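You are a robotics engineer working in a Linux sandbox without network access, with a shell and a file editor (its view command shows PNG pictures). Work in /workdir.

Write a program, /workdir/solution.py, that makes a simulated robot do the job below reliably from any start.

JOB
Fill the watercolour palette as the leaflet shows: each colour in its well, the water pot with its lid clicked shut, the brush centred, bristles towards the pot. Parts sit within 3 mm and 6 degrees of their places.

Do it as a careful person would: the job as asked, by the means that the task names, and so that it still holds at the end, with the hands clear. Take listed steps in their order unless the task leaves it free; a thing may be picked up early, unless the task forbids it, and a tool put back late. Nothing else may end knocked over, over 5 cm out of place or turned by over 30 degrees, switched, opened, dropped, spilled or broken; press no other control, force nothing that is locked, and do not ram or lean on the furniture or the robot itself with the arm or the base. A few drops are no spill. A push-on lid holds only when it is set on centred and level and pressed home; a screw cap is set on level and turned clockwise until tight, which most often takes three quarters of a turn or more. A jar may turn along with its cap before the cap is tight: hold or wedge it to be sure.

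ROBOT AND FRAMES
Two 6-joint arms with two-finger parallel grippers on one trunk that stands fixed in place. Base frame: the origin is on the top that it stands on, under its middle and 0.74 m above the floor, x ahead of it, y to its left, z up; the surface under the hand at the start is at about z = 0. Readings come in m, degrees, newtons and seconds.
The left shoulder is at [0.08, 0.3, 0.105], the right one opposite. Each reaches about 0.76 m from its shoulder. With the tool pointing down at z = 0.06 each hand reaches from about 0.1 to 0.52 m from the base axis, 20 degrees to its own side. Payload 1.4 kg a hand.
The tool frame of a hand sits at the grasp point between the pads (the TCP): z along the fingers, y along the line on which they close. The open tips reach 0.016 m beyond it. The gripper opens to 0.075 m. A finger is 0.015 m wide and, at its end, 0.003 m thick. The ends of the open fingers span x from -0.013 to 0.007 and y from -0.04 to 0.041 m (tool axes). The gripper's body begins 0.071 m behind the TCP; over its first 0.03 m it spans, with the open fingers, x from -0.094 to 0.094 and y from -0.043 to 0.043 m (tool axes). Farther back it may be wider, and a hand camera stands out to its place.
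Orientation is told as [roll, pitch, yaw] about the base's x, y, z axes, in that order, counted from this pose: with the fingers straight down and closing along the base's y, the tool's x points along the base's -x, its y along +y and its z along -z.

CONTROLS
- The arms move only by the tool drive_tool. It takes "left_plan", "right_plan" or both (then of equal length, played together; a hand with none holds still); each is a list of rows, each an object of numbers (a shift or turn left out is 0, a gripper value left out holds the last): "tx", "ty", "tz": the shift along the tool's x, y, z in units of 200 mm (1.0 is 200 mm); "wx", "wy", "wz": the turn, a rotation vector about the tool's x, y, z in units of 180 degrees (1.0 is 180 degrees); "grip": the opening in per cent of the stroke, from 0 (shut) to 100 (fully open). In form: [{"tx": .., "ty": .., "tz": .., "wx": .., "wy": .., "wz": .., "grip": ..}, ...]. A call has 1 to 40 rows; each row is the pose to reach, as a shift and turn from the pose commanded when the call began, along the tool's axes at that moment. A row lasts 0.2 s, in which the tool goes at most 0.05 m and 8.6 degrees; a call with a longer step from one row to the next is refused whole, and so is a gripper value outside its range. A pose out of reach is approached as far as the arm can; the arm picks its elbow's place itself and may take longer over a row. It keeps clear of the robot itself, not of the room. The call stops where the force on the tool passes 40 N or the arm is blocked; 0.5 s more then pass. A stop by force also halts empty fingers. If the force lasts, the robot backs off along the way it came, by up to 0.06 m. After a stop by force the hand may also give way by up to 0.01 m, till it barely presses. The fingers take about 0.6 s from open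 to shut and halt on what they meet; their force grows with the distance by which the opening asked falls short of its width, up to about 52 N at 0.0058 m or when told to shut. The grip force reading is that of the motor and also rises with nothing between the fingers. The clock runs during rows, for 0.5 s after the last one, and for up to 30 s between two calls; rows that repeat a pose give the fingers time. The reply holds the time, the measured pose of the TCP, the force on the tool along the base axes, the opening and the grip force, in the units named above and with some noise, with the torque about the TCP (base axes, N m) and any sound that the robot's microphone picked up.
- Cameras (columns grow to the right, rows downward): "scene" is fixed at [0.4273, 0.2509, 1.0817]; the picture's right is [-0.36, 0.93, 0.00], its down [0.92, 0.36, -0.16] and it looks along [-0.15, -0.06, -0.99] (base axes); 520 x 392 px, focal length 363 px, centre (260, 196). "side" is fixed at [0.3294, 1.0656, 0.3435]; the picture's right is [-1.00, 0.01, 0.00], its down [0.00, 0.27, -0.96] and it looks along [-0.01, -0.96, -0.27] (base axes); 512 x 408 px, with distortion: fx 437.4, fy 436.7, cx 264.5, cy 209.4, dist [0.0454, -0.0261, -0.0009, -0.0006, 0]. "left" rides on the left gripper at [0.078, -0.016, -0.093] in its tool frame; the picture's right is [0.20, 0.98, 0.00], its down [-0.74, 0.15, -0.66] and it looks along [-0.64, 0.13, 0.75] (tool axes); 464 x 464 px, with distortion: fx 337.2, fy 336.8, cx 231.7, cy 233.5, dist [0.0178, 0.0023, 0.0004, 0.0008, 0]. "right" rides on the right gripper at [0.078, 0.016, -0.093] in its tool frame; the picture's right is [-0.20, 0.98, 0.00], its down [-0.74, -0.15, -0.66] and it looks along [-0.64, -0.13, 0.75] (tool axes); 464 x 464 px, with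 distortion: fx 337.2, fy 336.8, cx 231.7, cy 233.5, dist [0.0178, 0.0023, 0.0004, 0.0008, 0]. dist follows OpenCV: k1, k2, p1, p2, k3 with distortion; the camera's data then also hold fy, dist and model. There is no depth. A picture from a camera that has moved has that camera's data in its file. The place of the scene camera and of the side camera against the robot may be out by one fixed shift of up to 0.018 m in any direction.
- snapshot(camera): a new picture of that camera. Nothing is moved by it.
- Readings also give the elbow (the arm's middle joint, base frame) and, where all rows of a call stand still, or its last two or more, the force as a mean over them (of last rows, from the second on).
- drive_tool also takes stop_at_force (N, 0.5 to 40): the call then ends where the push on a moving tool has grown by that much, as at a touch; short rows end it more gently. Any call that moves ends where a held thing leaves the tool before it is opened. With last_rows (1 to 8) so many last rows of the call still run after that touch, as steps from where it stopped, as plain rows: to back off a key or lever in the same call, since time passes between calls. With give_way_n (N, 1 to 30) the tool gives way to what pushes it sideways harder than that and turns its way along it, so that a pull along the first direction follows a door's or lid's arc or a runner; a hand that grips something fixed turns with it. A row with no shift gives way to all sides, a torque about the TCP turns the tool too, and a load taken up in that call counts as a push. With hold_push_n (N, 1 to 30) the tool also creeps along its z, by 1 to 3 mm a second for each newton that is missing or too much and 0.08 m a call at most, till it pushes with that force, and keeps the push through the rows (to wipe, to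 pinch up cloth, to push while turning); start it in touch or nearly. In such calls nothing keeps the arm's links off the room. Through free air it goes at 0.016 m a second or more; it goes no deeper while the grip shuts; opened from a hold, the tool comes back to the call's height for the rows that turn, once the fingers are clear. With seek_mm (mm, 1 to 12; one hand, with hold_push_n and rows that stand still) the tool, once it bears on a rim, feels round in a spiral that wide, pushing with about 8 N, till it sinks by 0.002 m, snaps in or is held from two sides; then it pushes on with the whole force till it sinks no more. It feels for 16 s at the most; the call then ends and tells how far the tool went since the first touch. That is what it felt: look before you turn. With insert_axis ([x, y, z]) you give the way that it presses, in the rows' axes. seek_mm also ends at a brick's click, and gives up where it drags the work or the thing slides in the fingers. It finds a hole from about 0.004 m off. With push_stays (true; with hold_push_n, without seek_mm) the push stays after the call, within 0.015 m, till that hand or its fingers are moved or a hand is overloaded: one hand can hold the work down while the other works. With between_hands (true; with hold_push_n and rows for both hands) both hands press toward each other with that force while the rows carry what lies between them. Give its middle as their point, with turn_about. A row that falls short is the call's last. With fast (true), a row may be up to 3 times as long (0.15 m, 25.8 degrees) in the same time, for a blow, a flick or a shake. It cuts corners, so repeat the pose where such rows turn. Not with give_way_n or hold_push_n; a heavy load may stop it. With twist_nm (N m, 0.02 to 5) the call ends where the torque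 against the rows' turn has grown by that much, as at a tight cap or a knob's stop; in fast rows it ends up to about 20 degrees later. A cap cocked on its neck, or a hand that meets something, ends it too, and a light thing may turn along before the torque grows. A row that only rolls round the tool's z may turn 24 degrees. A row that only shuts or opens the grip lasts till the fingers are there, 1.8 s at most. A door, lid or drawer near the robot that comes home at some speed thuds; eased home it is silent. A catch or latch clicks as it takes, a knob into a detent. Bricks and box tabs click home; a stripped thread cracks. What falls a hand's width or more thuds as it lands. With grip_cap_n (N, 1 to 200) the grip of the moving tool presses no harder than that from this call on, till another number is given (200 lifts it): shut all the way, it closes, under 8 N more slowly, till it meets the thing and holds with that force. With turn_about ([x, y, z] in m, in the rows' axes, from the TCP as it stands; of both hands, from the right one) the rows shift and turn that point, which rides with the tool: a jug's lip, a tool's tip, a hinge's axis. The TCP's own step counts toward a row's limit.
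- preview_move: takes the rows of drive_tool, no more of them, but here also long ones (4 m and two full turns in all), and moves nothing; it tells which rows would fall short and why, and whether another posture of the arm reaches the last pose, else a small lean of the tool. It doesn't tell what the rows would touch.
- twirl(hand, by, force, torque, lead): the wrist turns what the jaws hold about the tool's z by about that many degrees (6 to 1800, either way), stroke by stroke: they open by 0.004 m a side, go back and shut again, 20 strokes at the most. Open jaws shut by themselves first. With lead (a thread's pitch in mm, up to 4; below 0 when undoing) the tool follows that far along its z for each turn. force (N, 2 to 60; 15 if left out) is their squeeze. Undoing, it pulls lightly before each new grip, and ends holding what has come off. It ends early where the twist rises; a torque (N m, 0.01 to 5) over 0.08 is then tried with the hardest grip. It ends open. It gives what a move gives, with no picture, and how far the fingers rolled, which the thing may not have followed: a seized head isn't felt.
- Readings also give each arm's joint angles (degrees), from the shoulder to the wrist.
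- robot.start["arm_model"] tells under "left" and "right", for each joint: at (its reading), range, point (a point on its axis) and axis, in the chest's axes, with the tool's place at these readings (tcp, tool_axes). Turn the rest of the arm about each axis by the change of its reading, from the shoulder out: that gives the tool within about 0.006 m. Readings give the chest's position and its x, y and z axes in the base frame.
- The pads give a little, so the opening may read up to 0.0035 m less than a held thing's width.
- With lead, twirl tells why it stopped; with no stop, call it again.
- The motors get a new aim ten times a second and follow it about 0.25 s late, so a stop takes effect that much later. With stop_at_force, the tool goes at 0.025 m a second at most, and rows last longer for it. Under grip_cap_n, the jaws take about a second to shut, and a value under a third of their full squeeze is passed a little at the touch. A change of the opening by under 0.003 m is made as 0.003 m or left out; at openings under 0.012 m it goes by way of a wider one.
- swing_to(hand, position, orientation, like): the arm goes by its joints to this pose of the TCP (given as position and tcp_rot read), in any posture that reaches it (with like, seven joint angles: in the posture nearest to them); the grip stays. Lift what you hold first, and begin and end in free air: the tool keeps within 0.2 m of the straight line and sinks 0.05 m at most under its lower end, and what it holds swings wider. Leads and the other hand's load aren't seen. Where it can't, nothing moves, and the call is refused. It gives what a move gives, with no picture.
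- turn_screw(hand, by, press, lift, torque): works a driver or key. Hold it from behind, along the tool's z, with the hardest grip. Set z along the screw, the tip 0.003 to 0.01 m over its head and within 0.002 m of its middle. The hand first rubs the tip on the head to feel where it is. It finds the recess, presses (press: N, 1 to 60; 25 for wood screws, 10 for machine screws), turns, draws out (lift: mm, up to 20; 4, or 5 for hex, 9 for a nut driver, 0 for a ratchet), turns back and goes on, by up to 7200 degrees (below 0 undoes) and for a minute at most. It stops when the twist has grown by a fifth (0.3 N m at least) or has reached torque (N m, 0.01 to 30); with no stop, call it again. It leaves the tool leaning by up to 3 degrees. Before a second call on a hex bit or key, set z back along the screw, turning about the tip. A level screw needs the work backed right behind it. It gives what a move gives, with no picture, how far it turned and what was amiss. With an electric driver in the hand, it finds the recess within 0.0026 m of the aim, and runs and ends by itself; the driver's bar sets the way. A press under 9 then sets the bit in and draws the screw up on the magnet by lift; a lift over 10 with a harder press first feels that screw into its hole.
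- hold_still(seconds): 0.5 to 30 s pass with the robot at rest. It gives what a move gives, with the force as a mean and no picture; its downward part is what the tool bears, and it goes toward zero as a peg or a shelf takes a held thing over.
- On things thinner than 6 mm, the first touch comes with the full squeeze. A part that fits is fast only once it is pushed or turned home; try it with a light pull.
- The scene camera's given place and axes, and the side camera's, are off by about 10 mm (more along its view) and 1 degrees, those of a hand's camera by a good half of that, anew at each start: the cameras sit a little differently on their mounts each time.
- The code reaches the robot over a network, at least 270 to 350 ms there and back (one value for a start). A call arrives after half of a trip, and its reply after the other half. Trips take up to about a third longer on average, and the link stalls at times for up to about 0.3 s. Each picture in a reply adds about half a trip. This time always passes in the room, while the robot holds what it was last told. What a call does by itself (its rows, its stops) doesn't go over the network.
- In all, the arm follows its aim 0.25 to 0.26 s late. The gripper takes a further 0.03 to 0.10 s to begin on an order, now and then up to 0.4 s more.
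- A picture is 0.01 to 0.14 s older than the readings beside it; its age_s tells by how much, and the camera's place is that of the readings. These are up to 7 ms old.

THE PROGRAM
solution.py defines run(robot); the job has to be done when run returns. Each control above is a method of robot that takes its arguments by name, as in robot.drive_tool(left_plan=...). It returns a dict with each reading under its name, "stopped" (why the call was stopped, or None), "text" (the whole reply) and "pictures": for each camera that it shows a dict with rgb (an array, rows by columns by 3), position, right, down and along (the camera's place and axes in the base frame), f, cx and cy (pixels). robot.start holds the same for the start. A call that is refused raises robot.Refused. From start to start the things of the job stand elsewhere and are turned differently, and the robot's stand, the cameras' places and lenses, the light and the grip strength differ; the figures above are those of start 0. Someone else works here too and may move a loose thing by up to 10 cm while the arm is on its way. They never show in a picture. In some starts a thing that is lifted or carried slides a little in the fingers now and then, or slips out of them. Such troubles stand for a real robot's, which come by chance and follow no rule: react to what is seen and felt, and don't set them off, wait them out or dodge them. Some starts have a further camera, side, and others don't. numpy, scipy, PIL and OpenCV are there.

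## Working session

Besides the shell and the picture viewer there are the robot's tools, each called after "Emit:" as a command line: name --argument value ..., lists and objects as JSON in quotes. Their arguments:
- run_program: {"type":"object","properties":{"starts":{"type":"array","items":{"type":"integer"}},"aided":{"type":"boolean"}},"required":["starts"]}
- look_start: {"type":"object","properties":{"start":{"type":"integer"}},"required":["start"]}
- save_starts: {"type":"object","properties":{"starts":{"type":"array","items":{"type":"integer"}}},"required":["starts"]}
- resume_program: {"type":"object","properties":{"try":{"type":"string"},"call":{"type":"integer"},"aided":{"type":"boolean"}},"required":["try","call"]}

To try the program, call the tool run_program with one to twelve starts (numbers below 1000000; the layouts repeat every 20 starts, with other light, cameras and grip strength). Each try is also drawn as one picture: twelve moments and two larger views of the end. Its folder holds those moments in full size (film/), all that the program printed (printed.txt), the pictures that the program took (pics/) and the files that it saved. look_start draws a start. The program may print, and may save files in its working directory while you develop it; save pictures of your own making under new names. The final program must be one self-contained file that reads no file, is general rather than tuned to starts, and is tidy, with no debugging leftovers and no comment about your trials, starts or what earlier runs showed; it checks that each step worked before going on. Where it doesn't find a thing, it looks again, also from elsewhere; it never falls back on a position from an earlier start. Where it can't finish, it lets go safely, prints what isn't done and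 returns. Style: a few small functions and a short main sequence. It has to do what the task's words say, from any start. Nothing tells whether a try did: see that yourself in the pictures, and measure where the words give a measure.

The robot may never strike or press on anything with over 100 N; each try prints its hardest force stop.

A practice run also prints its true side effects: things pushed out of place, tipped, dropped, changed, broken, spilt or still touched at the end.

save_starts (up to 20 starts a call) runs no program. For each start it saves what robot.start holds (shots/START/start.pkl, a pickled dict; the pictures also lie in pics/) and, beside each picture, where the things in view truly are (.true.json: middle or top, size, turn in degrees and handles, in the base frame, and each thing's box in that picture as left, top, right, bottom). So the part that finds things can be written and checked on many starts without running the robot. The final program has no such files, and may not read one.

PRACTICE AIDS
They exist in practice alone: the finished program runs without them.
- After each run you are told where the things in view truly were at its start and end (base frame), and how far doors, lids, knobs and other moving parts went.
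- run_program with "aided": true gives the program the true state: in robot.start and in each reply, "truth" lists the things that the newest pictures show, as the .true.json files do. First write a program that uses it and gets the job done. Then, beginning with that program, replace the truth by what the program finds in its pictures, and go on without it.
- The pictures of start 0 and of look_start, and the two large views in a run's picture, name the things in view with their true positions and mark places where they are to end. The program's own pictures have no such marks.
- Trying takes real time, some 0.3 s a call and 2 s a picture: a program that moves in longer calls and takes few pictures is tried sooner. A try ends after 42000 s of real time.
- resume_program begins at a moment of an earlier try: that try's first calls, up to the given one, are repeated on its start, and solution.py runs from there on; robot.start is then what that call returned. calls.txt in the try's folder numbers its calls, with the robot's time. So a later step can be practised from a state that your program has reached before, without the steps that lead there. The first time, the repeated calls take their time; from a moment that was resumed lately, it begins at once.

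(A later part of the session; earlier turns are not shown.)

```bash
cd /workdir && cat src/e_world.py src/h_bench.py src/i_survey.py
```

```text
# ---------------------------------------------------------------- the things on the table

def lying(step, turns, *tilts):
    """Attitudes with some tilts about a thing's x and y, each at all headings."""
    return [turn(yaw * DEG * Z) @ turn(np.r_[tilt, 0] * DEG) for tilt in tilts for yaw in range(0, turns, step)]


def tilted_way(side, pivot, tilt, steps):
    """Poses that are shifted to one side and up (mm), and turned about a pivot by a share of a tilt (degrees)."""
    return [shift((side * aside + Z * up) * MM) @ about(pivot * MM, tilt * share * DEG) for aside, up, share in steps]


class Thing:
    """Something with an outline to find in pictures and convex hulls to keep clear of."""
    tone, hulls, pose = 'white', (), None
    spindle = np.zeros(3)  # the axis about which it is round, if any

    def __init__(self, name):
        self.name = name

    def solids(self):
        return [] if self.pose is None else [Solid(apply(self.pose, hull)) for hull in self.hulls]

    def slip(self, picture, T):
        """How far along its x axis it lies from a pose, where its outline alone cannot be trusted to tell."""
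        return 0

    def covers(self, point):
        """Whether a point lies on the thing as seen from above."""
        return any(solid.distance(np.r_[point[:2], solid.centre[2]]) < 6 * MM for solid in self.solids())


class Board(Thing):
    tone, hulls = 'grey', [box((640, 270, 30), -15 * Z)]

    def outline(self, eye):
        return frame((0, 0, 0), 640, 270, (40, 20), -1, 0, 0.02)


class Leaflet(Thing):
    hulls = [np.array([(x, y, z) for x in (-215, 215) for y, z in ((-100, 0), (52, 268), (100, 268), (100, 0))]) * MM]

    def outline(self, eye):
        a, b, c, d = (-210, -96, 2), (210, -96, 2), (210, 57, 265), (-210, 57, 265)
        return np.vstack([edge(a, b, Y, 30), edge(d, c, -Y, 30), edge(a, d, X, 20), edge(b, c, -X, 20)])


class Palette(Thing):
    hulls = [box((250, 150, 20), -10 * Z)] + [box((8, 17, 17), (x, -56, 8.5)) for x in (-40, 20)]
    rim = frame((0, 0, 0), 250, 150, (30, 18), -1, 0, 0.02)

    def __init__(self, parts):
        super().__init__('palette')
        self.parts = parts

    def outline(self, eye):
        return np.vstack([self.rim] + [part.mark() + np.r_[part.place[:3, 3], np.zeros(7)] for part in self.parts])


class Part(Thing):
    """A thing that belongs at a place in the palette's frame."""
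    twins = [np.eye(4)]  # turns that leave it as it was
    flips = [np.eye(4)]  # turns that leave only its shape as it was
    handle, bite = np.zeros(3), 9 * MM  # where it is taken, and how far down the fingers go
    distance, shade = 0.15, 0.18  # how far off to look at it, and how much its brightness varies
    slack, doubt = 0, (10, 10, 4, 10, 10, 10)  # how far a first guess of its pose may be out
    depth = 3.5 * MM  # how far over its seat it may still be when it is let go
    axis = Z  # which of its axes must line up with its place

    def __init__(self, name, place=None, tint=None):
        super().__init__(name)
        self.place, self.tint, self.last_seen, self.done = place, tint, None, False

    def lose(self):
        if self.pose is not None:
            self.last_seen, self.pose = self.pose[:3, 3], None

    def mismatch(self, picture, T):
        """How unlike the part's colour the picture is at a pose, allowing for glare, shade and a colour cast."""
        tint, points = self.look_from(unit(apply(inv(T), picture.eye)))
        points = apply(T, points)[picture.shows(apply(T, points))]
        if len(points) < 4:
            return 2.0
        colour = picture.colour(points)
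        gain, oddness = self.lighting(picture, T, colour, tint)
        error, glare, shade = gain * colour - tint, 0.3 * np.subtract(250, tint), self.shade * np.array(tint)
        scatter = 100 * AXES + np.outer(glare, glare) + np.outer(shade, shade)
        return oddness + np.sqrt(error @ np.linalg.solve(scatter, error))

    def lighting(self, picture, T, colour, tint):
        """A gain that makes up for the light on it, and a cost for colour where it should be white or the reverse."""
        return 1, 0

    def look_from(self, side):
        """The colour that it shows to one side, and where."""
        return self.tint, self.face

    def mark(self):
        """What shows of its place on the palette."""
        return np.zeros((0, 10))

    def up(self):
        """Which of its sides lies uppermost, in its own frame."""
        return max(np.vstack([AXES, -AXES]), key=self.pose[2, :3].dot)

    def closings(self):
        """The directions in which the fingers can close on it, in its own frame."""
        return [axis for axis in np.vstack([AXES, -AXES]) if not axis @ self.up()]

    def extent(self, axis):
        return np.ptp(self.hulls[0] @ axis)

    def lands(self, up):
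        """How far from upright it comes to rest when it is let go with that side up."""
        planes = self.shape.planes
        return np.arccos(-planes[np.argmax(planes[:, :3] @ up / planes[:, 3]), 2])

    def shape(self):
        return Solid(self.hulls[0])

    def paths(self):
        """Chains of its poses, in the palette's frame, that lead it into its place."""
        return [[self.place @ step @ twin for step in way] for twin in self.twins for way in self.ways_in()]


class Pan(Part):
    hulls, twins, flips = [box(PAN_SIZE)], [np.eye(4), pose(turn(np.pi * Z))], [np.eye(4), pose(turn(np.pi * Y))]
    paint, groove = frame((0, 0, 6.7), 21.3, 33.3, (6, 9)), frame((0, 0, 6.9), 21.9, 33.9, (4, 6))
    rim, well = frame((0, 0, 7), 22.6, 34.6, (5, 7)), frame(-Z, 25.2, 37.2, (4, 5))
    face, shade = grid((-4, 0, 4), (-8, 0, 8), [7]) * MM, 0.1
    rests = lying(15, 180, (0, 0)) + lying(20, 360, (20, 0), (0, 25), (90, 0), (0, 90))

    def outline(self, eye):
        inner = [self.paint] if self.name != 'white pan' else [self.groove] * int(norm(eye) < 0.16)
        return np.vstack([tub_outline(eye)] + inner * int(unit(eye)[2] > 0.2))

    def lighting(self, picture, T, colour, tint):
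        across = self.rim[:, None, :3] + np.linspace(-0.7, 0.7, 5)[:, None] * MM * self.rim[:, None, 6:9]
        colours, blur = picture.sample(picture.pixels(apply(T, across))), 0.2 * norm(T[:3, 3] - picture.eye)
        white = np.percentile(colours[np.arange(len(colours)), colours.min(2).argmax(1)], 60, axis=0).clip(1)
        stained = max(0.8 - blur - white.min() / white.max(), 0)
        bare = max((colour / white).min() - 0.8 - blur, 0) * (tint not in (PAINTS['white'], PAINTS['yellow']))
        return (235 / white.mean() / (1 + blur)) ** 0.6, 20 * stained + 30 * bare

    def look_from(self, side):
        if side[2] > 0.2:
            return self.tint, self.face
        return PAINTS['white'], self.face * ([1, 1, -1] if side[2] < -0.2 else [0.5, 0.5, 0])

    def mark(self):
        return self.paint[1::2] if self.done else self.well

    def ways_in(self):
        """Dip one corner into the well, draw it into the well's corner, and lay the pan level."""
        for sides in grid((-1, 1), (-1, 1), [0]):
            yield tilted_way(sides, (sides - Z) * PAN_SIZE / 2, np.cross(Z, sides * [7.5, 5, 0]),
                             [(-2.6, 11, 1), (-2.6, 2.5, 1), (5, 2.5, 1), (5, 1, 0.2), (1, -1.5, 0)])


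class Round(Part):
    spindle, twins = Z, [level((0, 0, 0), yaw * DEG) for yaw in range(0, 360, 15)]

    def up(self):
        return unit(self.pose[2, :3] * ([0, 0, 1] if abs(self.pose[2, 2]) > 0.7 else [1, 1, 0]))

    def closings(self):
        return ring(16) if self.up()[2] else [side * np.cross(Z, self.up()) for side in (-1, 1)]


class Pot(Round):
    tone, hulls, bite, depth = 'grey', [drum(22, -18, 18)], 15 * MM, 5 * MM
    face, rests = ring(8) * 12 * MM + 18 * MM * Z, [AXES] + lying(15, 360, (15, 0), (90, 0))

    def outline(self, eye):
        blur = max(0.5, 4 * norm(eye))
        inside = [circle(17.9 * Z, 21.6 - blur, 36)] * int(eye[2] > 0)
        return np.vstack(drum_outline(eye, 21.6 + blur, 17.9, 1) + inside)

    def mark(self):
        return super().mark() if self.done else circle(-8 * Z, 22.8, 24)

    def ways_in(self):
        """Dip one side of its foot into the well, draw it against the wall, and stand the pot up."""
        for side in ring(4):
            yield tilted_way(side, 22 * side - 18 * Z, np.cross(Z, side) * 6,
                             [(-2.5, 15, 1), (-2.5, 6.5, 1), (5, 6.5, 1), (4, 3, 0.2), (-3, 1, -0.3), (0, -5, 0)])


class Lid(Round):
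    tone, hulls, bite, depth = 'grey', [drum(25, -6, 6)], 9.5 * MM, 3.3 * MM
    face, rests = ring(8) * 15 * MM + 6 * MM * Z, [AXES] + lying(30, 360, (15, 0))

    def outline(self, eye):
        return np.vstack(drum_outline(eye, 25.1, 5.6, 0))

    def ways_in(self):
        """Hook one side of its skirt over the pot's rim, and lay the lid level."""
        for side in ring(4):
            yield tilted_way(side, 23 * side - 6 * Z, np.cross(Z, side) * 12,
                             [(4, 14, 1), (4, 0, 1), (-6, 0, 1), (-6, -1, 0.4), (-3, -3, 0), (0, -1, 0)])


class Brush(Part):
    tone, hulls, bite = 'red', [box((173, 11, 11))], 10.5 * MM
    face, rests = np.linspace(-55 * MM * X, 20 * MM * X, 9), lying(4, 360, (0, 0))
    axis, slack, doubt, distance = X, 0.1, (10, 10, 4, 2, 2, 5), 0.19
    spindle, handle = X, -7 * MM * X

    def outline(self, eye):
        handle = ((-86.7, -61.5, (3, 5.45), 6), (-61.5, 38.3, (5.45, 5.45), 18))
        sides = [side for a, b, radii, count in handle for side in limb(a * X, b * X, radii, eye, count)]
        return np.vstack(sides + [band(-86.7, 3, eye, X, 1), band(38.3, 5.3, eye, -X, 1), band(58.5, 5, eye, X, 0)])

    def slip(self, picture, T):
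        """Follow the red of the handle to where the ferrule begins."""
        shifts, eye = np.arange(-40, 41), apply(inv(T), picture.eye)
        points = apply(T, np.vstack([band(38.3 + x, 5.3, eye, X, 1)[:, :3] for x in shifts]))
        red, green, _ = picture.sample(picture.pixels(points)).clip(1).T
        redness = np.clip(10 * (0.83 - green / red), -1, 1) * picture.shows(points)
        return shifts[np.argmax(np.cumsum(redness.reshape(len(shifts), -1).mean(1)) - 0.1 * abs(shifts))] * MM

    def closings(self):
        return [Y, -Y]

    def ways_in(self):
        yield [shift(up * MM * Z) for up in (17, 0)]


def all_parts():
    """The parts in the order of the leaflet's steps, each with its place."""
    pans = [Pan(f'{colour} pan', shift((well + Z) * MM), PAINTS[colour]) for colour, well in zip(PAINTS, WELLS)]
    return pans + [Pot('water pot', shift((POT_WELL + 8 * Z) * MM), (175, 173, 169)),
                   Lid('lid', shift((POT_WELL + 23 * Z) * MM), (108, 176, 169)),
                   Brush('brush', shift(np.array([1.9, -56, 10.5]) * MM), (200, 100, 85))]


# ---------------------------------------------------------------- the arm among the things

TILTS = np.vstack([12 * ring(8), 24 * ring(8)])
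STEEP = np.sin(24 * DEG)


def headings(p, step, turns=360):
    return [level(p, yaw * DEG) for yaw in range(0, turns, step)]


def levelled(T, height):
    return level(np.r_[T[:2, 3], height], heading(T[:, 0]))


def steep(part, eye):
    """Whether a part is seen steeply enough, as against its top and the table, for its edges to be trusted."""
    return min(unit(eye - part.pose[:3, 3])[2], unit(apply(inv(part.pose), eye)) @ part.up()) > STEEP


class Bench:
    """The arm, where the things are believed to be, and what the hand holds."""

    def __init__(self, robot):
        self.robot, self.arm, self.parts = robot, Arm(robot), all_parts()
        self.palette, self.board, self.leaflet = Palette(self.parts), Board('board'), Leaflet('leaflet')
        self.clutter, self.held, self.grasp, self.correction = [], None, None, np.eye(4)
        self.grasps_tried, self.ways_tried, self.places_tried, self.misses = [], [], [], 0
        self.unsure = False  # whether things need to be looked over anew

    def solids(self, *left_out):
        things = [self.palette, self.board, self.leaflet] + self.parts
        solids = [solid for thing in things if thing not in left_out for solid in thing.solids()]
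        return FIXTURES + self.clutter + solids

    def set_palette(self, T):
        self.palette.pose, self.unsure = T, False
        for part in self.parts:
            if part.done:
                part.pose = T @ part.place

    def travel(self, goal, opening=None):
        """Go to a pose in free air, round everything that is known; slowly and low with a load."""
        load = apply(self.grasp, wire(self.held.hulls[0], 12 * MM)) if self.held else np.zeros((0, 3))
        path = route(self.arm, goal, max(self.arm.opening, opening or 0), self.solids(self.held) + [FLOOR], load)
        postures = self.arm.spaced(path, 0.014 if self.held else 0.03) + path[-1:]
        self.arm.play(postures, opening, slack=25 * MM if self.arm.adrift else 10 * MM)
        if self.arm.adrift:
            self.arm.swing(goal)

    def view(self, target, distance, roll=0, lean=0, opening=STROKE):
        """Take a picture of a place from above."""
        poses = viewpoints(self.arm, target, self.solids() + [FLOOR], distance, roll, lean)
        for T in itertools.islice(poses, 0, 25, 5):
            try:
                self.travel(T, opening)
                return self.arm.look()
            except Trouble:
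                continue
        raise Trouble('there is no place to look from')

    def spot(self, thing, picture, spread, turns=(), axes=AXES, firmness=1):
        """A thing's pose in a picture and its score: near where it was, unless it fits much better elsewhere."""
        picture.blockers = self.solids(thing, self.board)[len(FIXTURES):]
        T, score = picture.fit(thing, thing.pose, spread, axes)
        if score < 0.7:
            spindle = thing.pose[:3, :3] @ thing.spindle
            turns = [vector - spindle * (spindle @ vector) for vector in np.reshape(turns, (-1, 3)) @ axes.T * DEG]
            guesses = [thing.pose] + [about(thing.pose[:3, 3], vector) @ thing.pose for vector in turns]
            far, better = picture.search(thing, guesses, 0.015, spread, axes)
            jump = norm(between(thing.pose, far) / np.repeat([MM, DEG], 3))
            T, score = (far, better) if better > score + 0.04 + 0.006 * firmness * jump else (T, score)
        slip = thing.slip(picture, T)
        return picture.fit(thing, T @ shift(slip * X), spread, axes) if abs(slip) > 2.5 * MM else (T, score)

    def check_palette(self, picture):
        T, score = self.spot(self.palette, picture, (4, 4, 2, 0.5, 0.5, 1))
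        self.unsure = score < 0.42
        if self.unsure:
            raise Trouble('the palette is not where it was')
        self.set_palette(T)

    def sees(self, part, picture, spread=(3, 3, 2, 4, 4, 4)):
        """Whether a part lies about where it is thought to; it is then known more exactly."""
        T, score = self.spot(part, picture, spread, TILTS)
        T = T @ min(part.flips, key=lambda flip: part.mismatch(picture, T @ flip) + apart(flip, np.eye(4)))
        print('   mismatch', round(part.mismatch(picture, T), 1))  # dev
        if score < 0.43 or part.mismatch(picture, T) > 7:
            return False
        part.pose = levelled(T, T[2, 3]) if T[2, 2] > np.cos(4.5 * DEG) else T
        return True

    def follows(self, part, picture):
        """Whether a part may still lie where it is thought to; a flat view tells nothing against that."""
        return not steep(part, picture.eye) or self.sees(part, picture)

    def check_loose(self, part, picture):
        if not self.follows(part, picture):
            part.lose()
            raise Trouble(f'the {part.name} is not where it was')

    def release(self):
        part, self.held = self.held, None
        part.pose = self.arm.tool @ self.grasp
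        return part

    def feel_grip(self):
        """Whether a part is between the fingers; one that no longer is counts as lost."""
        if self.held and abs(self.arm.opening + MM - self.held.extent(self.grasp[1, :3])) > 4 * MM:
            self.release().lose()
        return self.held is not None

    def check_held(self, part, picture):
        """Find how the part sits between the fingers."""
        if not self.feel_grip():
            raise Trouble(f'the {part.name} is not between the fingers')
        tool = self.arm.tool
        part.pose = tool @ self.grasp
        if steep(part, picture.eye):
            swivels = np.outer(range(-35, 36, 10), Y)
            T, score = self.spot(part, picture, (1.5, 0.4, 1.5, 1, 3, 1), swivels, tool[:3, :3], firmness=2)
            if score > 0.4:
                part.pose, self.grasp = T, inv(tool) @ T


# ---------------------------------------------------------------- finding the large things

PLAN = np.dstack(np.meshgrid(np.arange(0, 0.9, 0.002), np.arange(-0.4, 0.8, 0.002), [0.015], indexing='ij'))
ASIDE = [pose(stance(place, 0, 0), place) for place in np.array([[0.14, 0.46, 0.11], [0.17, 0.62, 0.14]])]


def mounds(picture):
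    """Corners of hulls round the large yellow things that lie about, such as a rag."""
    red, green, blue = np.moveaxis(picture.sample(picture.pixels(PLAN)), -1, 0)
    yellow = (green - blue - np.maximum(red - green, 0) > 32) & picture.shows(PLAN.reshape(-1, 3)).reshape(red.shape)
    large = cv2.morphologyEx(yellow.astype(np.uint8), cv2.MORPH_OPEN, np.ones((15, 15)))
    count, labels = cv2.connectedComponents(large)
    patches = [PLAN[labels == label] * [1, 1, 0] for label in range(1, count)]
    rims = [points[ConvexHull(points[:, :2]).vertices] for points in patches]
    return [np.vstack([rim, 0.6 * rim + 0.4 * rim.mean(0) + 0.05 * Z]) for rim in rims]


def overview(bench):
    """Move the arm aside and find the large things in the fixed camera's picture, which is returned."""
    for aside in ASIDE[::1 if bench.held else -1]:
        bench.travel(aside)
        scene = Picture(bench.robot.snapshot(camera='scene')['pictures']['scene'])
        scene.pose = bench.correction @ scene.pose
        guesses = headings((0.35, 0.15, PALETTE_TOP), 3)
        T, score = scene.search(bench.palette, guesses, 0.25, (30, 30, 25, 1, 1, 2), tries=12)
        print('palette', score)  # dev
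        if score > 0.4:
            bench.set_palette(levelled(T, PALETTE_TOP))
            scene.pose = bench.palette.pose @ inv(T) @ scene.pose
            furnish(bench, scene)
            if bench.board.pose is not None:
                return scene
    raise Trouble('the palette and its board are not in sight')


def furnish(bench, scene):
    """Place the board, the leaflet and any clutter."""
    for thing, height, away in ((bench.board, BOARD_TOP, 0), (bench.leaflet, 0, 0.25)):
        guesses = [T @ shift(away * Y) for T in headings(np.r_[bench.palette.pose[:2, 3], height], 2)]
        T, score = scene.search(thing, guesses, 0.15, (20, 20, 3, 0.3, 0.3, 2), tries=12)
        thing.pose = levelled(T, height) if score > 0.35 else thing.pose
        print(thing.name, score)  # dev
    scene.blockers = bench.leaflet.solids() + [Solid(apply(bench.palette.pose, box((270, 170, 40))))]
    bench.clutter = [Solid(corners) for corners in mounds(scene)]
    scene.blockers = bench.leaflet.solids() + FIXTURES[1:]


def find_palette(bench, picture):
    """The pose of the palette in a picture and its score; guesses lie so close that no well is taken for the next."""
    T, shifts = bench.palette.pose, np.arange(-60, 61, 15) * MM
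    guesses = [shift((x, y, 0)) @ about(T[:3, 3], yaw * DEG * Z) @ T for x, y, yaw in grid(shifts, shifts, (-4, 0, 4))]
    return picture.search(bench.palette, guesses, 0.025, (20, 20, 20, 4, 4, 4), tries=8)


def calibrate(bench):
    """Look at the palette from several sides to learn where the hand truly is."""
    arm, palette, views = bench.arm, bench.palette, []
    if bench.leaflet.pose is not None:
        padded = np.vstack([corner + 0.025 * BALL for corner in Leaflet.hulls[0]])
        bench.clutter.append(Solid(apply(bench.leaflet.pose, padded)))
    for aside, roll, lean, distance in ((0, 0, 0, 0.24), (50, -75, 0, 0.18), (50, 50, 20, 0.2), (-40, 100, 10, 0.18),
                                        (-40, -25, 30, 0.18), (0, -100, 10, 0.22), (-20, 25, -10, 0.18)):
        middle = palette.pose[:3, 3]
        picture = bench.view(middle + aside * MM * outward(middle), distance, roll, lean)
        T, score = find_palette(bench, picture)
        print('calibration view', score)  # dev
        if score > 0.58:
            views.append((arm.angles, inv(picture.pose) @ T))
            palette.pose = levelled(T, PALETTE_TOP)
    if len(views) < 4:
        raise Trouble('the hand does not see the palette well enough')
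    palette.pose, error = fit_arm(arm, views, palette.pose)
    print('offsets', np.degrees(arm.offsets), error)  # dev
    if error > 4 * MM:
        raise Trouble('the views of the palette do not agree')


def raise_arms(bench):
    """Park the right arm out of the way and lift the left hand."""
    bench.arm.call('swing_to', hand='right', position=RIGHT_REST.tolist(), orientation=[0, -5, -45])
    bench.arm.swing(shift(0.03 * Z) @ bench.arm.tool)


def get_ready(bench):
    """Find the large things, and line up the two cameras and the left arm."""
    bench.arm.offsets, bench.arm.mount = np.zeros(6), find_mount(bench.arm)
    overview(bench)
    seen = bench.palette.pose
    calibrate(bench)
    bench.correction = bench.palette.pose @ inv(seen)


# ---------------------------------------------------------------- finding the parts

TABLE = grid(np.arange(0.03, 0.75, 0.05), np.arange(-0.3, 0.75, 0.05), [0.015])
PROBES = [(Pan('white pan'), 0.88), (Pan('pan'), 1), (Pot('pot'), 1), (Lid('lid'), 1), (Brush('brush'), 1)]
PLAIN, UNLIKE = 8, 13  # the costs up to which a sighting is beyond doubt, and from which on it is ruled out


def blobs(picture, least):
    """Places within reach that have edges on all sides as seen from above, the plainest first."""
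    plan = cv2.GaussianBlur(picture.sample(picture.pixels(PLAN)), (0, 0), 0.8)
    slope, walls = np.stack(np.gradient(plan, axis=(0, 1)), -1), []
    for x, y, _ in ring(12):
        wall = np.maximum(norm(slope @ [x, y], axis=2) - 0.6 * norm(slope @ [y, -x], axis=2), 0)
        walls.append(np.max([np.roll(wall, (round(r * x), round(r * y)), (0, 1)) for r in range(2, 14)], 0))
    enclosed = cv2.GaussianBlur(np.exp(np.log1p(walls).mean(0)), (0, 0), 3)
    peaks = (enclosed == cv2.dilate(enclosed, np.ones((15, 15)))) & (enclosed > least)
    points = PLAN[peaks][np.argsort(-enclosed[peaks])]
    return [p for p in points[picture.shows(points)] if 0.09 < norm(p - ARM_BASE) < 0.69]


def ground(bench, eye, point):
    """The place on the pot, the palette, the board or the table where a thing lies that is seen through a point."""
    pots = [(POT_TOP, part) for part in bench.parts if part.done and isinstance(part, Pot)]
    for top, thing in pots + [(PALETTE_TOP, bench.palette), (BOARD_TOP, bench.board), (MM, None)]:
        foot = eye + (point - eye) * (top + 0.01 - eye[2]) / (point[2] - eye[2]) - 0.01 * Z
        if thing is None or any(solid.distance(foot - 5 * MM * Z) < 0 for solid in thing.solids()):
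            return foot


def sightings(bench, picture, scene, points, wanted):
    """What the things at some points of a picture could be: a part, its pose and a cost for each guess."""
    found = []
    for probe, weight in PROBES:
        parts = [part for part in wanted if type(part) is type(probe)]
        for point in points[:1 if isinstance(probe, Brush) else None] * bool(parts):
            foot = ground(bench, picture.eye, point)
            guesses = [pose(R, foot + Z * probe.extent(R[2]) / 2) for R in probe.rests]
            T, score = picture.search(probe, guesses, 0.6 * probe.extent(Y) + probe.slack, probe.doubt, tries=3)
            score *= weight * min(0.2 + picture.shows(apply(T, picture.trace(probe.outline, T)[0][:, :3])).mean(), 1)
            for part, flip in itertools.product(parts * int(score > 0.5), probe.flips):
                cost = 15 * (0.8 - score) + 10 * norm(T[:3, 3] - picture.eye) + 4 * np.sqrt(abs(1 - (T @ flip)[2, 2]))
                found.append((part, T @ flip, cost + part.mismatch(picture, T @ flip) + part.mismatch(scene, T @ flip)))
    return found


def match(found, wanted):
    """Give each part one sighting, no two of them at the same place, in the cheapest way; returns the costs."""
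    places, best = [], {}
    for part, T, cost in sorted(found, key=lambda sighting: sighting[2]):
        if all(norm(T[:3, 3] - p) > 0.02 for p in places):
            places.append(T[:3, 3])
        best.setdefault((part, np.argmin([norm(T[:3, 3] - p) for p in places])), (cost, T))
    options = [[best.get((part, i), (UNLIKE, None)) for i in range(len(places) + len(wanted))] for part in wanted]
    costs = {}
    for row, column in zip(*linear_sum_assignment([[cost for cost, _ in line] for line in options])):
        costs[wanted[row]], wanted[row].pose = options[row][column]
    return costs


class Search:
    """A search with the hand's camera for all parts but some known ones."""

    def __init__(self, bench, scene, known):
        self.bench, self.scene, self.known, self.found = bench, scene, known, []
        self.wanted = [part for part in bench.parts if part not in known]
        self.costs = dict.fromkeys(self.wanted, UNLIKE)
        for part in self.wanted:
            part.lose()

    def look_at(self, target, roll):
        """Look round a place; gives a test of what other places that picture has shown well."""
        try:
            picture = self.bench.view(target, 0.17, roll)
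        except Trouble:
            return lambda p: False
        picture.blockers = self.scene.blockers
        near = [p for p in [target] + blobs(picture, 14) if norm(p - picture.eye) < 0.3]
        for part, T, cost in sightings(self.bench, picture, self.scene, near, self.wanted):
            if all(norm(T[:3, 3] - other.pose[:3, 3]) > 0.011 for other in self.known):
                self.found.append((part, T, cost))
        self.costs = match(self.found, self.wanted)
        return lambda p: norm(p - picture.eye) < 0.23 and picture.shows(p + 0.03 * ring(4)).all()

    def comb(self, points, roll, limit):
        """Look at one place after another until all parts are found for less than a cost."""
        while True:
            sure = self.known + [part for part, cost in self.costs.items() if cost < limit]
            points = [p for p in points if not any(part.covers(p) for part in sure)]
            if not points or len(sure) == len(self.bench.parts):
                return
            shown = self.look_at(points[0], roll)
            points = [p for p in points[1:] if not shown(p)]


def take_stock(bench):
    """Find the parts that are not where they were thought to be.

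    Look first where they were last seen, then where the fixed camera shows something, then everywhere.
    If one does not turn up plainly, another loose part may have been taken for it, so those are sought anew too.
    """
    scene = overview(bench)
    if bench.held:
        return
    board, = bench.board.solids()
    hints = [p for p in blobs(scene, 10) if board.distance(p) < 0.25][:30]
    everywhere = [p for p in TABLE if 0.1 < norm(p - ARM_BASE) < 0.67 and board.distance(p) < 0.2]
    placed = [part for part in bench.parts if part.done]
    for known in ([part for part in bench.parts if part.done or any(map(part.covers, hints))], placed):
        search = Search(bench, scene, known)
        for part in search.wanted:
            if part.last_seen is not None and search.costs[part] > PLAIN:
                search.look_at(part.last_seen, 0)
        search.comb(hints, 0, PLAIN)
        if known == placed or all(cost < PLAIN + 1 for cost in search.costs.values()):
            break
    search.comb(hints, 70, (PLAIN + UNLIKE) / 2)
    search.comb(sorted(everywhere, key=board.distance), -40, UNLIKE)
    print('stock', {part.name: round(float(cost), 1) for part, cost in search.costs.items()})  # dev
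```

```bash
cd /workdir && cat src/j_plan.py src/k_handle.py
```

```text
# ---------------------------------------------------------------- planning grasps
# A grasp is the part's pose in the tool's frame. Costs are in rough points of risk.

TIP = np.array([0.5, 0, 16]) * MM
DETOUR = 25  # the cost of setting a part down and taking it anew
TOO_HARD = 35  # the cost from which on a way in is not tried
ASKEW = [(0, 0)] + [pair for degrees in (10, -10, 20, -20) for pair in ((degrees, 0), (0, degrees))]


def backed(T, distance):
    """A pose of the tool drawn back between upward and its own axis."""
    return shift(distance * unit(Z - T[:3, 2])) @ T


def cheapest(plans, costs):
    """The least total cost and its plan. A plan's costs come one by one, and only while they can still matter."""
    queue = [(0, index, plan, costs(plan)) for index, plan in enumerate(plans)]
    while queue and queue[0][0] < np.inf:
        total, index, plan, pending = queue[0]
        cost = next(pending, None)
        if cost is None:
            return total, plan
        heapq.heapreplace(queue, (total + cost, index, plan, pending))
    return np.inf, None


def strain(arm, poses, opening, solids):
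    """A cost for poses of the tool that are near the joints' limits or near the solids."""
    if not all(arm.reaches(T) for T in poses):
        return np.inf
    gap = min(clearances(arm, T, opening, solids).min() for T in poses)
    _, _, elbow, _, _, roll = np.abs([arm.joints(T) for T in poses]).max(0) / DEG
    return np.inf if gap < -2 * MM else max(5 - gap / MM, 0) ** 2 / 2 + (roll / 80) ** 2 + max(elbow - 130, 0) / 3


def cramp(arm, poses):
    """A cost for poses of the tool where the robot might halt it for being too near to its own body."""
    last = poses[-1]
    if arm.joints(last)[2] < ELBOW_FOLD - 3 * DEG and norm(last[:2, 3]) > 0.22:
        return 0
    if not arm.allows(poses):
        return np.inf
    return 0 if arm.allows(poses + [shift(-8 * MM * Z - 6 * MM * outward(last[:3, 3])) @ last]) else 15


def best_way_in(bench, part, grasp):
    """The cost of the easiest way into the part's place, and its poses along it in the palette's frame."""
    solids, opening = bench.solids(part), part.extent(grasp[1, :3]) + 7 * MM
    steepness = unit(apply(inv(grasp), bench.arm.mount[:3, 3]))[2]

    def costs(path):
        first, last = (bench.palette.pose @ T @ inv(grasp) for T in (path[0], path[-1]))
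        failed = sum(norm(T[:3, 3] - path[0][:3, 3]) < MM for T in bench.ways_tried)
        pivoting = max(0.1 - abs(first[2, 1]), 0)
        yield 10 * (1 + first[2, 2]) + 3 * failed + 60 * pivoting + 60 * max(0.55 - steepness, 0)
        poses = [backed(first, 0.025), first, backed(last, 6 * MM)]
        yield strain(bench.arm, poses, opening, solids)
        yield cramp(bench.arm, poses)

    return cheapest(part.paths if steepness > STEEP else [], costs)


def free_places(bench):
    """The roomiest places on the board within easy reach."""
    places = apply(bench.board.pose, grid(np.arange(-280, 281, 20), np.arange(-100, 101, 20), [0]) * MM)
    room = np.min([solid.distance(places + 8 * MM * Z) for solid in bench.solids(bench.board, bench.held)[1:]], 0)
    return places[np.argsort(0.2 * np.abs(norm(places - ARM_BASE, axis=1) - 0.35) - np.minimum(room, 0.07))[:30:6]]


def best_way_down(bench, part, grasp):
    """The cost of setting the part down so that it lies more as it should, and its pose there."""
    solids, others = bench.solids(part), bench.solids(part, bench.board)[1:]
    goal, outline, plans = bench.palette.pose @ part.place, wire(part.hulls[0], 12 * MM), []
    places = free_places(bench)
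    for lean in range(-40, 41, 10):
        R, *near = (DOWN @ turn((lean + more) * DEG * Y) @ grasp[:3, :3] for more in (0, -12, 12))
        drop = part.extent(R[2]) / 2
        cost = DETOUR + abs(lean) / 5 + 12 * max(part.lands(other[2]) for other in near) + 300 * drop
        plans += [(cost, T @ pose(R, drop * Z)) for place in places for T in headings(place, 20)]

    def costs(plan):
        cost, T = plan
        failed = sum(norm(T[:3, 3] - p) < 0.03 for p in bench.places_tried)
        yield cost + 5 * failed + 5 * min(apart(T, goal @ twin) for twin in part.twins[:2])
        points, poses = apply(T, outline), [backed(T @ inv(grasp), back) for back in (0.035, 0)]
        on_board = np.abs(apply(inv(bench.board.pose), points)[:, :2] / [0.315, 0.13]).max() < 1
        yield 0 if on_board and min(solid.distance(points).min() for solid in others) > 0.015 else np.inf
        yield strain(bench.arm, poses, part.extent(grasp[1, :3]) + 8 * MM, solids)
        yield cramp(bench.arm, poses)

    cost, plan = cheapest(plans, costs)
    return cost, plan and plan[1]


def grasp_for(part, closing, lean, yaw=0, tilt=0, shy=0):
    """The grasp of fingers that close one way and lean about it; they may stand askew, and shy of their full bite."""
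    up, across = part.up(), part.closings()[closing]
    R = turn(np.radians([tilt, 0, yaw])) @ turn(lean * DEG * Y)
    lowest = ((FINGER[:3] * [MM, 0, MM] - TIP) @ R[2]).max() - abs(R[2, 1]) * part.extent(across) / 4
    down = part.bite - lowest + (5 - 5 * np.cos(lean * DEG) - shy) * MM
    tip = pose(np.c_[np.cross(up, across), across, -up] @ R, part.handle + (part.extent(up) / 2 - down) * up)
    return shift(TIP) @ inv(tip)


def choose_grasp(bench, part):
    """The best way to take a part where it lies: the grasp to aim at, the one that it gives, and the opening."""
    solids, widths = bench.solids(part), [part.extent(across) / MM for across in part.closings()]

    @functools.cache
    def onward(way, closing, lean):
        return way(bench, part, grasp_for(part, closing, lean))[0]

    def shape(closing, lean, askew, shy, spare):
        aim = grasp_for(part, closing, lean, *askew, shy)
        return aim, grasp_for(part, closing, lean), min(part.extent(aim[1, :3]) + spare * MM, STROKE)

    def costs(plan):
        closing, lean, (yaw, tilt), shy, spare = plan
        shallow = shy + abs(tilt) * DEG * widths[closing] / 4
        yield abs(lean) / 5 + yaw ** 2 / 50 + abs(tilt) / 2.5 + 0.8 * shallow ** 2 + 60 / spare - 3
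        way_in = onward(best_way_in, closing, lean)
        yield min(way_in, DETOUR)
        aim, _, opening = shape(*plan)
        poses = [backed(part.pose @ inv(aim), back) for back in (0.03, 0.01, 0)]
        failed = sum(apart(poses[-1], T) < 25 * DEG for T in bench.grasps_tried)
        yield strain(bench.arm, poses, opening, solids) + 4 * failed
        if way_in > DETOUR:
            yield (way_in if way_in < TOO_HARD else onward(best_way_down, closing, lean)) - DETOUR
        yield cramp(bench.arm, poses)

    cost, plan = cheapest(itertools.product(range(len(widths)), range(-70, 71, 5), ASKEW, (0, 3), (20, 14, 9)), costs)
    print('take', part.name, round(cost, 1), plan)  # dev
    if cost == np.inf:
        raise Trouble(f'there is no way to take the {part.name}')
    return shape(*plan)


# ---------------------------------------------------------------- handling the parts

GRIP_FORCE = 15  # N
PATIENCE = 5000  # s, after which nothing new is begun


def as_planned(planned, goal):
    """A pose that has been corrected by sight, as long as it is near the one that was found to be clear."""
    if norm(between(planned, goal) / np.repeat([15 * MM, 10 * DEG], 3)) > 1:
        raise Trouble('things lie otherwise than they seemed')
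    return goal


def close_in(bench, part, aim, opening):
    """Bring the open fingers round a part, by sight as far as it shows well."""
    arm, planned = bench.arm, part.pose @ inv(aim)
    bench.grasps_tried.append(planned)
    bench.travel(backed(planned, 0.03), opening)
    bench.check_loose(part, arm.look())
    for distance in (0.008, 0, 0):
        arm.settle(backed(as_planned(planned, part.pose @ inv(aim)), distance))
        bench.follows(part, arm.look())
        if norm(between(arm.tool, part.pose @ inv(aim))[:3]) < 1.6 * MM:
            break


def take(bench, part, roll):
    """Look at a part from above, grip it and lift it."""
    arm = bench.arm
    bench.check_loose(part, bench.view(part.pose[:3, 3], part.distance, roll, opening=55 * MM))
    aim, grasp, opening = choose_grasp(bench, part)
    close_in(bench, part, aim, opening)
    arm.grip(0, GRIP_FORCE)
    seen = inv(arm.tool) @ part.pose
    squared = turn(np.cross(seen[:3, :3] @ grasp[1, :3], Y)) @ seen[:3, :3]
    bench.held, bench.grasp = part, pose(squared, seen[:3, 3] - Y * apply(seen, part.handle)[1])
    bench.misses, arm.heard = 0, ''
    if not bench.feel_grip():
        arm.grip(opening)
    arm.glide([backed(arm.tool, 0.02)], 8 * MM)
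    bench.check_held(part, arm.look())


def let_go(bench):
    arm = bench.arm
    arm.grip(arm.opening + 8 * MM)
    part = bench.release()
    arm.glide([backed(arm.tool, 0.012), backed(arm.tool, 0.03)], 6 * MM)
    return part


def insert(bench, part, path):
    """Carry the held part over its place, line it up by sight, lead it in and let go if it has gone down."""
    arm = bench.arm

    def tool_at(T):
        return bench.palette.pose @ T @ inv(bench.grasp)

    planned = tool_at(path[0])
    bench.travel(backed(planned, 0.015))
    for _ in range(4):
        picture = arm.look()
        bench.check_held(part, picture)
        bench.check_palette(picture)
        if norm(between(bench.palette.pose @ path[0], part.pose)[:3] * [1, 1, 0.6]) < 1.3 * MM:
            break
        arm.settle(as_planned(planned, tool_at(path[0])))
    bench.ways_tried.append(path[0])
    bench.misses += 1
    arm.glide([tool_at(T) for T in path[1:]], 1.5 * MM)
    height = (arm.tool @ bench.grasp - bench.palette.pose @ part.place)[2, 3]
    print('   height', round(height / MM, 1))  # dev
    if height > part.depth:
        arm.glide([tool_at(path[0])], 3 * MM)
        raise Trouble(f'the {part.name} did not go in')
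    let_go(bench)


def set_down(bench):
    """Put the held part on a free place, to be looked for and taken anew."""
    _, T = best_way_down(bench, bench.held, bench.grasp)
    if T is None:
        raise Trouble(f'there is no place to set the {bench.held.name} down')
    bench.places_tried.append(T[:3, 3])
    bench.travel(backed(T @ inv(bench.grasp), 0.02))
    bench.arm.glide([shift(height * MM * Z) @ T @ inv(bench.grasp) for height in (8, -1)], 3 * MM)
    let_go(bench).lose()
    bench.unsure = True


def empty_hand(bench):
    """Set down whatever is still held, on the spot if there is no better place."""
    if bench.feel_grip() and not works(set_down, bench) and bench.feel_grip():
        tool = bench.arm.tool
        works(bench.arm.glide, [shift(-apply(tool @ bench.grasp, bench.held.hulls[0])[:, 2].min() * Z) @ tool], 3 * MM)
        let_go(bench).lose()


def sits(bench, part, picture):
    """Whether a picture shows the part in its place."""
    picture.blockers, part.pose = [], bench.palette.pose @ part.place
    if not steep(part, picture.eye) or picture.shows(apply(part.pose, part.hulls[0] / 2)).mean() < 0.7:
        return False
    bench.check_palette(picture)
    home = part.pose = bench.palette.pose @ part.place
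    if not bench.sees(part, picture, (2, 2, 1.5, 4, 4, 3)):
        return False
    off = inv(home) @ part.pose
    print('home?', part.name, (between(home, part.pose) / np.repeat([MM, DEG], 3)).round(1))  # dev
    aligned = part.axis @ off[:3, :3] @ part.axis > np.cos(5 * DEG)
    return aligned and norm(off[:2, 3]) < 3 * MM and abs(off[2, 3]) < 3 * MM


def is_centred(bench, brush, picture):
    """Whether the brush, which can slide in its clips, lies in their middle; it is put there more exactly than kept."""
    home = bench.palette.pose @ brush.place
    start = home @ shift(between(home, brush.pose)[0] * X)
    T, _ = picture.fit(brush, start, (4, 0.5, 0.3, 0.3, 0.3, 0.5), home[:3, :3])
    print('home? centred', between(home, T)[0] / MM)  # dev
    return abs(between(home, T)[0]) < (2.4 if brush.done else 1.6) * MM


def is_home(bench, part, picture):
    """Whether the part sits in its place, by this picture if that will do, or else by one from above."""
    if not isinstance(part, Brush) and sits(bench, part, picture):
        return True
    picture = bench.view(apply(bench.palette.pose, part.place[:3, 3]), part.distance)
    return sits(bench, part, picture) and (not isinstance(part, Brush) or is_centred(bench, part, picture))


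def press_home(bench, lid):
    """Press on the middle of the lid with the shut fingers, ever harder, until it is heard to snap."""
    arm, top, solids = bench.arm, apply(lid.pose, 6 * MM * Z), bench.solids(lid)

    def costs(T):
        yield abs(np.arccos(-T[2, 2]) / DEG - 8) / 5
        yield strain(arm, [backed(T, 0.03), T], 0, solids)

    stances = [stance(top, lean, roll) for lean, roll in grid((1, 8, 16, 24), range(-90, 91, 30))]
    _, T = cheapest([pose(R, top) @ shift(-TIP) for R in stances], costs)
    if T is None:
        raise Trouble('the lid cannot be reached')
    bench.travel(backed(T, 0.03), 0)
    bench.check_loose(lid, arm.look())
    T = shift(apply(lid.pose, 6 * MM * Z) - top) @ T
    arm.settle(backed(T, 4 * MM))
    for force in range(8, 45, 5):
        pressing = works(arm.lean_on, T, TIP, force)
        lid.done = 'snap' in arm.heard
        print('press', force, arm.reply['left_ft_force'], arm.heard)  # dev
        if lid.done or not pressing or arm.reply['left_ft_force'][2] > 31:
            break
    arm.lean_on(T, TIP, 0)
    arm.glide([backed(T, 0.03)], 6 * MM)


def next_to_take(bench, part):
    """A stray part that lies on the part's place, else the part itself."""
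    place = apply(bench.palette.pose @ part.place, wire(part.hulls[0], 6 * MM))
    strays = [other for other in bench.parts if other is not part and not other.done]
    in_the_way = (other for other in strays for solid in other.solids() if solid.distance(place).min() < 2 * MM)
    return next(in_the_way, part)


def attempt(bench, part, roll):
    """Take a part and put it in its place, or down where it is easier to take."""
    if not bench.held:
        take(bench, next_to_take(bench, part), roll)
    cost, path = best_way_in(bench, part, bench.grasp)
    print('way in', round(cost, 1))  # dev
    if bench.held is not part or cost + 15 * bench.misses > TOO_HARD:
        return set_down(bench)
    insert(bench, part, path)
    if not is_home(bench, part, bench.arm.look()):
        raise Trouble(f'the {part.name} does not sit in its place')
    part.done = not isinstance(part, Lid)
    for _ in range(2):
        if not part.done:
            press_home(bench, part)


def fit_in(bench, part):
    """Keep at a part until it is in its place, looking round anew whenever something has gone astray."""
    bench.grasps_tried, bench.ways_tried, bench.places_tried, searches = [], [], [], 0
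    for roll in (0, 70, -70) * 4:
        if part.done or searches == 2 or bench.arm.reply['t'] > PATIENCE:
            break
        bench.feel_grip()
        if part.pose is None or bench.unsure:
            works(take_stock, bench)
        if part.pose is None:
            searches += 1
        else:
            works(attempt, bench, part, roll)
    works(empty_hand, bench)


def inspect(bench):
    """Look over the parts that were put in, and take note of any that are mixed up or no longer sit there."""
    *pans, pot, lid, brush = bench.parts
    if bench.unsure:
        overview(bench)
    picture = bench.view(apply(bench.palette.pose, np.mean(WELLS, 0) * MM), 0.18)
    bench.check_palette(picture)
    placed = [(pan, pan.pose) for pan in pans if pan.done]
    costs = [[pan.mismatch(picture, T) - 0.5 * (pan is other) for other, T in placed] for pan, _ in placed]
    print('colours', np.diag(costs).round(1))  # dev
    for (pan, _), index in zip(placed, linear_sum_assignment(np.reshape(costs, (len(placed),) * 2))[1]):
        pan.done, pan.pose = pan is placed[index][0], placed[index][1]
    for part in pans + [pot] * (not lid.done) + [brush]:
        part.done = part.done and is_home(bench, part, picture)


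# ---------------------------------------------------------------- the job

def works(step, *arguments):
    """Whether a step goes through without trouble."""
    try:
        step(*arguments)
        return True
    except Trouble as trouble:
        print(f'{step.__name__}: {trouble}')
        return False


def fill(bench, parts, rounds):
    """Put parts in their places in their order, and go over them again until all are seen to sit there."""
    *_, pot, lid, _ = bench.parts
    for _ in range(rounds):
        for part in parts:
            if not part.done and (part is not lid or pot.done):
                fit_in(bench, part)
        if works(inspect, bench) and all(part.done for part in parts):
            break


def run(robot):
    bench = Bench(robot)
    if works(raise_arms, bench) and any(works(get_ready, bench) for _ in range(3)):
        fill(bench, bench.parts[:len(PAINTS)], 2)
        fill(bench, bench.parts, 3)
        works(bench.travel, ASIDE[1])
    missing = [part.name for part in bench.parts if not part.done]
    print(f'Not done: {", ".join(missing)}' if missing else 'The palette is filled.')
```

```bash
cd /workdir && cat dev.py x8.py v.py; echo ------; cat chk.py; echo -----; tail -n +1 t63.py t64.py t65.py | head -120; ls runs/022_start97; df -h . | tail -1; nproc
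```

```text
# ================= development only
import pickle, time
LOG=[]; TRUTH={}
def mmdeg(v): return (v*np.repeat([1000,57.296],3)).round(1)
np.set_printoptions(precision=1,suppress=True,linewidth=170)
_look=Arm.look
def look(arm):
    p=_look(arm)
    p.entry=dict(tag=sys._getframe(1).f_code.co_name,q=arm.angles,jpg=cv2.imencode('.png',p.raw)[1],pose=p.pose,focal=p.focal,centre=p.centre,distortion=p.distortion,opening=arm.opening,tool=arm.tool,fits=[],t=arm.reply['t'],truth=dict(TRUTH))
    LOG.append(p.entry); return p
Arm.look=look
import sys
_init=Picture.__init__
def init(self,data): _init(self,data); self.raw=data['rgb']
Picture.__init__=init
_spot=Bench.spot
def spot(bench,thing,picture,*a,**k):
    before=thing.pose; T,sc=_spot(bench,thing,picture,*a,**k)
    if hasattr(picture,'entry'):
        rows,at,n=picture.trace(thing.outline,T); picture.entry['fits'].append(dict(name=thing.name,T=T,score=sc,px=at[picture.shows(apply(T,rows[:,:3]))],before=before))
    if VERBOSE: print(f'   #{len(LOG)-1} {sys._getframe(1).f_code.co_name} {thing.name} {sc:.2f}',mmdeg(between(before,T)) if before is not None else '', 'in palette' if hasattr(thing,"place") and norm(between(bench.palette.pose@thing.place,T)[:3])<0.03 else '',(between(bench.palette.pose@thing.place,T)[:3]*1000) if hasattr(thing,"place") and norm(between(bench.palette.pose@thing.place,T)[:3])<0.03 else '')
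    return T,sc
Bench.spot=spot
VERBOSE=True
class Spy:
    def __init__(s,robot): s._r=robot; s.start=robot.start; s.Refused=robot.Refused; s.note(robot.start)
    def note(s,r):
        for t in r.get('truth') or []: TRUTH[t['name']]=t
    def __getattr__(s,name):
        f=getattr(s._r,name)
        def g(**k):
            r=f(**k); s.note(r)
            if r.get('stopped'): print('   STOPPED',name,r['stopped'])
            if r.get('heard'): print('   SOUND',r['heard'],r['t'])
            if 'out of reach' in r['text']: print('   SHORT',[l for l in r['text'].split('\n') if 'out of reach' in l][0][:200])
            return r
        return g
def true_name(n): return {'water pot':'steel water pot','lid':'teal pot lid','brush':'wash brush'}.get(n,n.replace(' pan',' watercolour pan'))
def true_error(part):
    p,t=TRUTH['beech palette'],TRUTH[true_name(part.name)]
    P=level(np.r_[p['centre'][:2],0.029],p['yaw']*DEG)@part.place
    return (apply(inv(P),np.array(t['centre']))*1000).round(1),t['tilt'],(t['yaw']-p['yaw']+90)%180-90
MOVES=[]
_play=Arm.play
def play(arm,postures,*a,**k):
    q0=arm.angles; a0=arm.chain.inverse(arm.aim); tag=sys._getframe(1).f_code.co_name
    try: return _play(arm,postures,*a,**k)
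    finally: MOVES.append(dict(tag=tag,q0=q0,a0=a0,postures=np.array(postures),q1=arm.angles,f=arm.reply['left_ft_force'],look=len(LOG),t=arm.reply['t'],opening=arm.opening))
Arm.play=play
def dump(): pickle.dump(dict(looks=LOG,moves=MOVES),open('log.pkl','wb'))
import builtins, traceback
LINES=[]
def print(*a):
    s=' '.join(str(x) for x in a); LINES.append(s)
_run,_fit_in=run,fit_in
BENCH=[]
def fit_in(bench, part):
    BENCH[:]=[bench]
    _fit_in(bench, part)
    try: e=true_error(part)
    except KeyError: e=''
    print('==', part.name, part.done, 't', bench.arm.reply['t'], 'cpu', round(time.process_time()), e)
def run(robot):
    try: _run(Spy(robot))
    except Exception: print(traceback.format_exc())
    finally:
        dump(); open('log.txt','w').write('\n'.join(LINES)+'\n')
        builtins.print('\n'.join([l for l in LINES if not l.startswith(('   ','==','take','way in','home?','press','calib','palette','board','leaflet','offsets','stock','colours'))][-6:])[:700])
import sys,glob,pickle,cv2,numpy as np
from mont import mont
def load(run): return pickle.load(open(glob.glob(f'/workdir/runs/{run}/log.pkl')[0],'rb'))
def show(run,idx,cols=4,scale=0.8,crop=None):
    L=load(run); L=L['looks'] if isinstance(L,dict) else L; ims=[];lab=[]
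    for i in idx:
        l=L[i]; im=cv2.imdecode(l['jpg'],1); k=max(scale,1); im=cv2.resize(im,None,fx=k,fy=k,interpolation=cv2.INTER_CUBIC)
        for f,col in zip(l['fits'],[(0,255,0),(0,0,255),(255,0,255),(0,255,255)]*30):
            for u in (f['px']+0.5)*k-0.5: cv2.circle(im,tuple((u*16).round().astype(int)),13,col,-1,cv2.LINE_AA,4)
        if crop: im=im[int(crop[1]*k):int(crop[3]*k),int(crop[0]*k):int(crop[2]*k)]
        ims.append(im); lab.append(f"{i} {l['tag']} "+' '.join(f"{f['name'][:4]} {f['score']:.2f}" for f in l['fits'][:3]))
    mont(ims,cols=cols,labels=lab,scale=min(scale,1))
if __name__=='__main__':
    a=sys.argv; idx=eval('np.r_['+a[2]+']'); show(a[1],idx,int(a[3]) if len(a)>3 else 4,float(a[4]) if len(a)>4 else 0.8,eval(a[5]) if len(a)>5 else None)
------
"""stdin lines: start px py yaw | 10 pans x y | pot x y | brush x y   (mm)"""
import sys,numpy as np
W=[(-96.5+36*c,y) for y in (45,-11) for c in range(5)]+[(92.2,20),(1.4,-56)]
for l in sys.stdin:
    v=[float(x) for x in l.replace('|',' ').split()]
    if not v: continue
    s,px,py,yaw=v[:4]; P=np.array(v[4:]).reshape(-1,2)-[px,py]; a=np.radians(yaw); R=np.array([[np.cos(a),-np.sin(a)],[np.sin(a),np.cos(a)]])
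    E=P@R-np.array(W)[-len(P):]; n=np.linalg.norm(E,axis=1)
    print(int(s),'pans max %.1f'%n[:-2].max() if len(P)>2 else '','pot %.1f'%n[-2],'brush',E[-1].round(1))
-----
==> t63.py <==
from lib import *
B=PARTS['brush']
for run,i in (('020_start71',174),('020_start71',175),('020_start77',188),('020_start77',199),('019_start35',169),('019_start35',170),('020_start71',170),('020_start65',450),('019_start31',190)):
    l=load(run)['looks'][i]; p=pic(l); T=[f for f in l['fits'] if f['name']=='brush'][0]['T']; eye=apply(inv(T),p.eye)
    out=[]
    for x in range(-40,41,5):
        pts=apply(T,band(38.3+x,5.3,eye,X,1)[:,:3]); c=p.sample(p.pixels(pts)); s=p.shows(pts)
        c=np.median(c,0); out.append(f'{c[0]:.0f}/{(c[0]-c[1])/c[0]:.2f}'+('' if s.sum()>2 else 'h'))
    print(run,i,' '.join(out))

==> t64.py <==
from t45 import *
from multiprocessing import Pool
def job(s):
    b=layout(s); arm=b.arm; out=[]; t0=time.time(); total=[0]
    def go(T,opening,tag):
        load = apply(b.grasp, wire(b.held.hulls[0], 12 * MM)) if b.held else np.zeros((0, 3))
        try: path=route(arm,T,opening,b.solids(b.held)+[FLOOR],load); total[0]+=norm(np.diff([arm.angles]+path,axis=0),axis=1).sum()
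        except Trouble: out.append(tag)
        arm.angles=arm.joints(T)
    for p in b.parts:
        try: V=next(viewpoints(arm,p.pose[:3,3],b.solids()+[FLOOR],p.distance))
        except StopIteration: out.append('noview'); continue
        go(V,0.055,p.name+':view')
        try: (aim,g,o),say=quiet(choose_grasp,b,p)
        except Trouble: out.append(p.name+':none'); continue
        T=p.pose@inv(aim); go(backed(T,0.03),o,p.name+':grasp')
        b.held,b.grasp=p,g; arm.angles=arm.joints(backed(T,0.02)); o=p.extent(g[1,:3])
        c,path=best_way_in(b,p,g)
        if c<TOO_HARD:
            go(backed(b.palette.pose@path[0]@inv(g),0.015),o,p.name+':in'); last=backed(b.palette.pose@path[-1]@inv(g),0.03)
        else:
            c,T=best_way_down(b,p,g); last=backed(T@inv(g),0.02); go(last,o,p.name+':down')
        arm.angles=arm.joints(last); b.held=None; p.done=True; b.set_palette(b.palette.pose)
    return s,out,round(total[0],1),round(time.time()-t0)
if __name__=='__main__':
    for r in Pool(2).imap(job,range(20)): print(*r,flush=True)

==> t65.py <==
from lib import *
from w import tile
T=[]
for run,pts in (('022_start83',[(0.568,0.299,0.023),(0.242,0.041,0.023)]),):
    L=load(run)['looks']
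    for P in pts:
        P=np.array(P); n=0
        for i,l in enumerate(L[:24]):
            p=pic(l)
            if i>7 and p.shows(P[None])[0] and norm(p.eye-P)<0.3 and n<4:
                n+=1; c=np.clip(p.pixels(P).astype(int),60,404); im=cv2.imdecode(l['jpg'],1)[c[1]-60:c[1]+60,c[0]-60:c[0]+60]
                T.append((cv2.resize(im,None,fx=1.8,fy=1.8,interpolation=cv2.INTER_CUBIC),f'{i} {norm(p.eye-P):.2f} {p.colour(P+grid((-.003,0,.003),(-.003,0,.003),[0])).astype(int)}'))
mont([t[0] for t in T],cols=6,labels=[t[1] for t in T],scale=1)
calls.txt
film
film.png
log.pkl
log.txt
pics
printed.txt
solution.py
/dev/vda        252G   15G   67G  19% /
2
```

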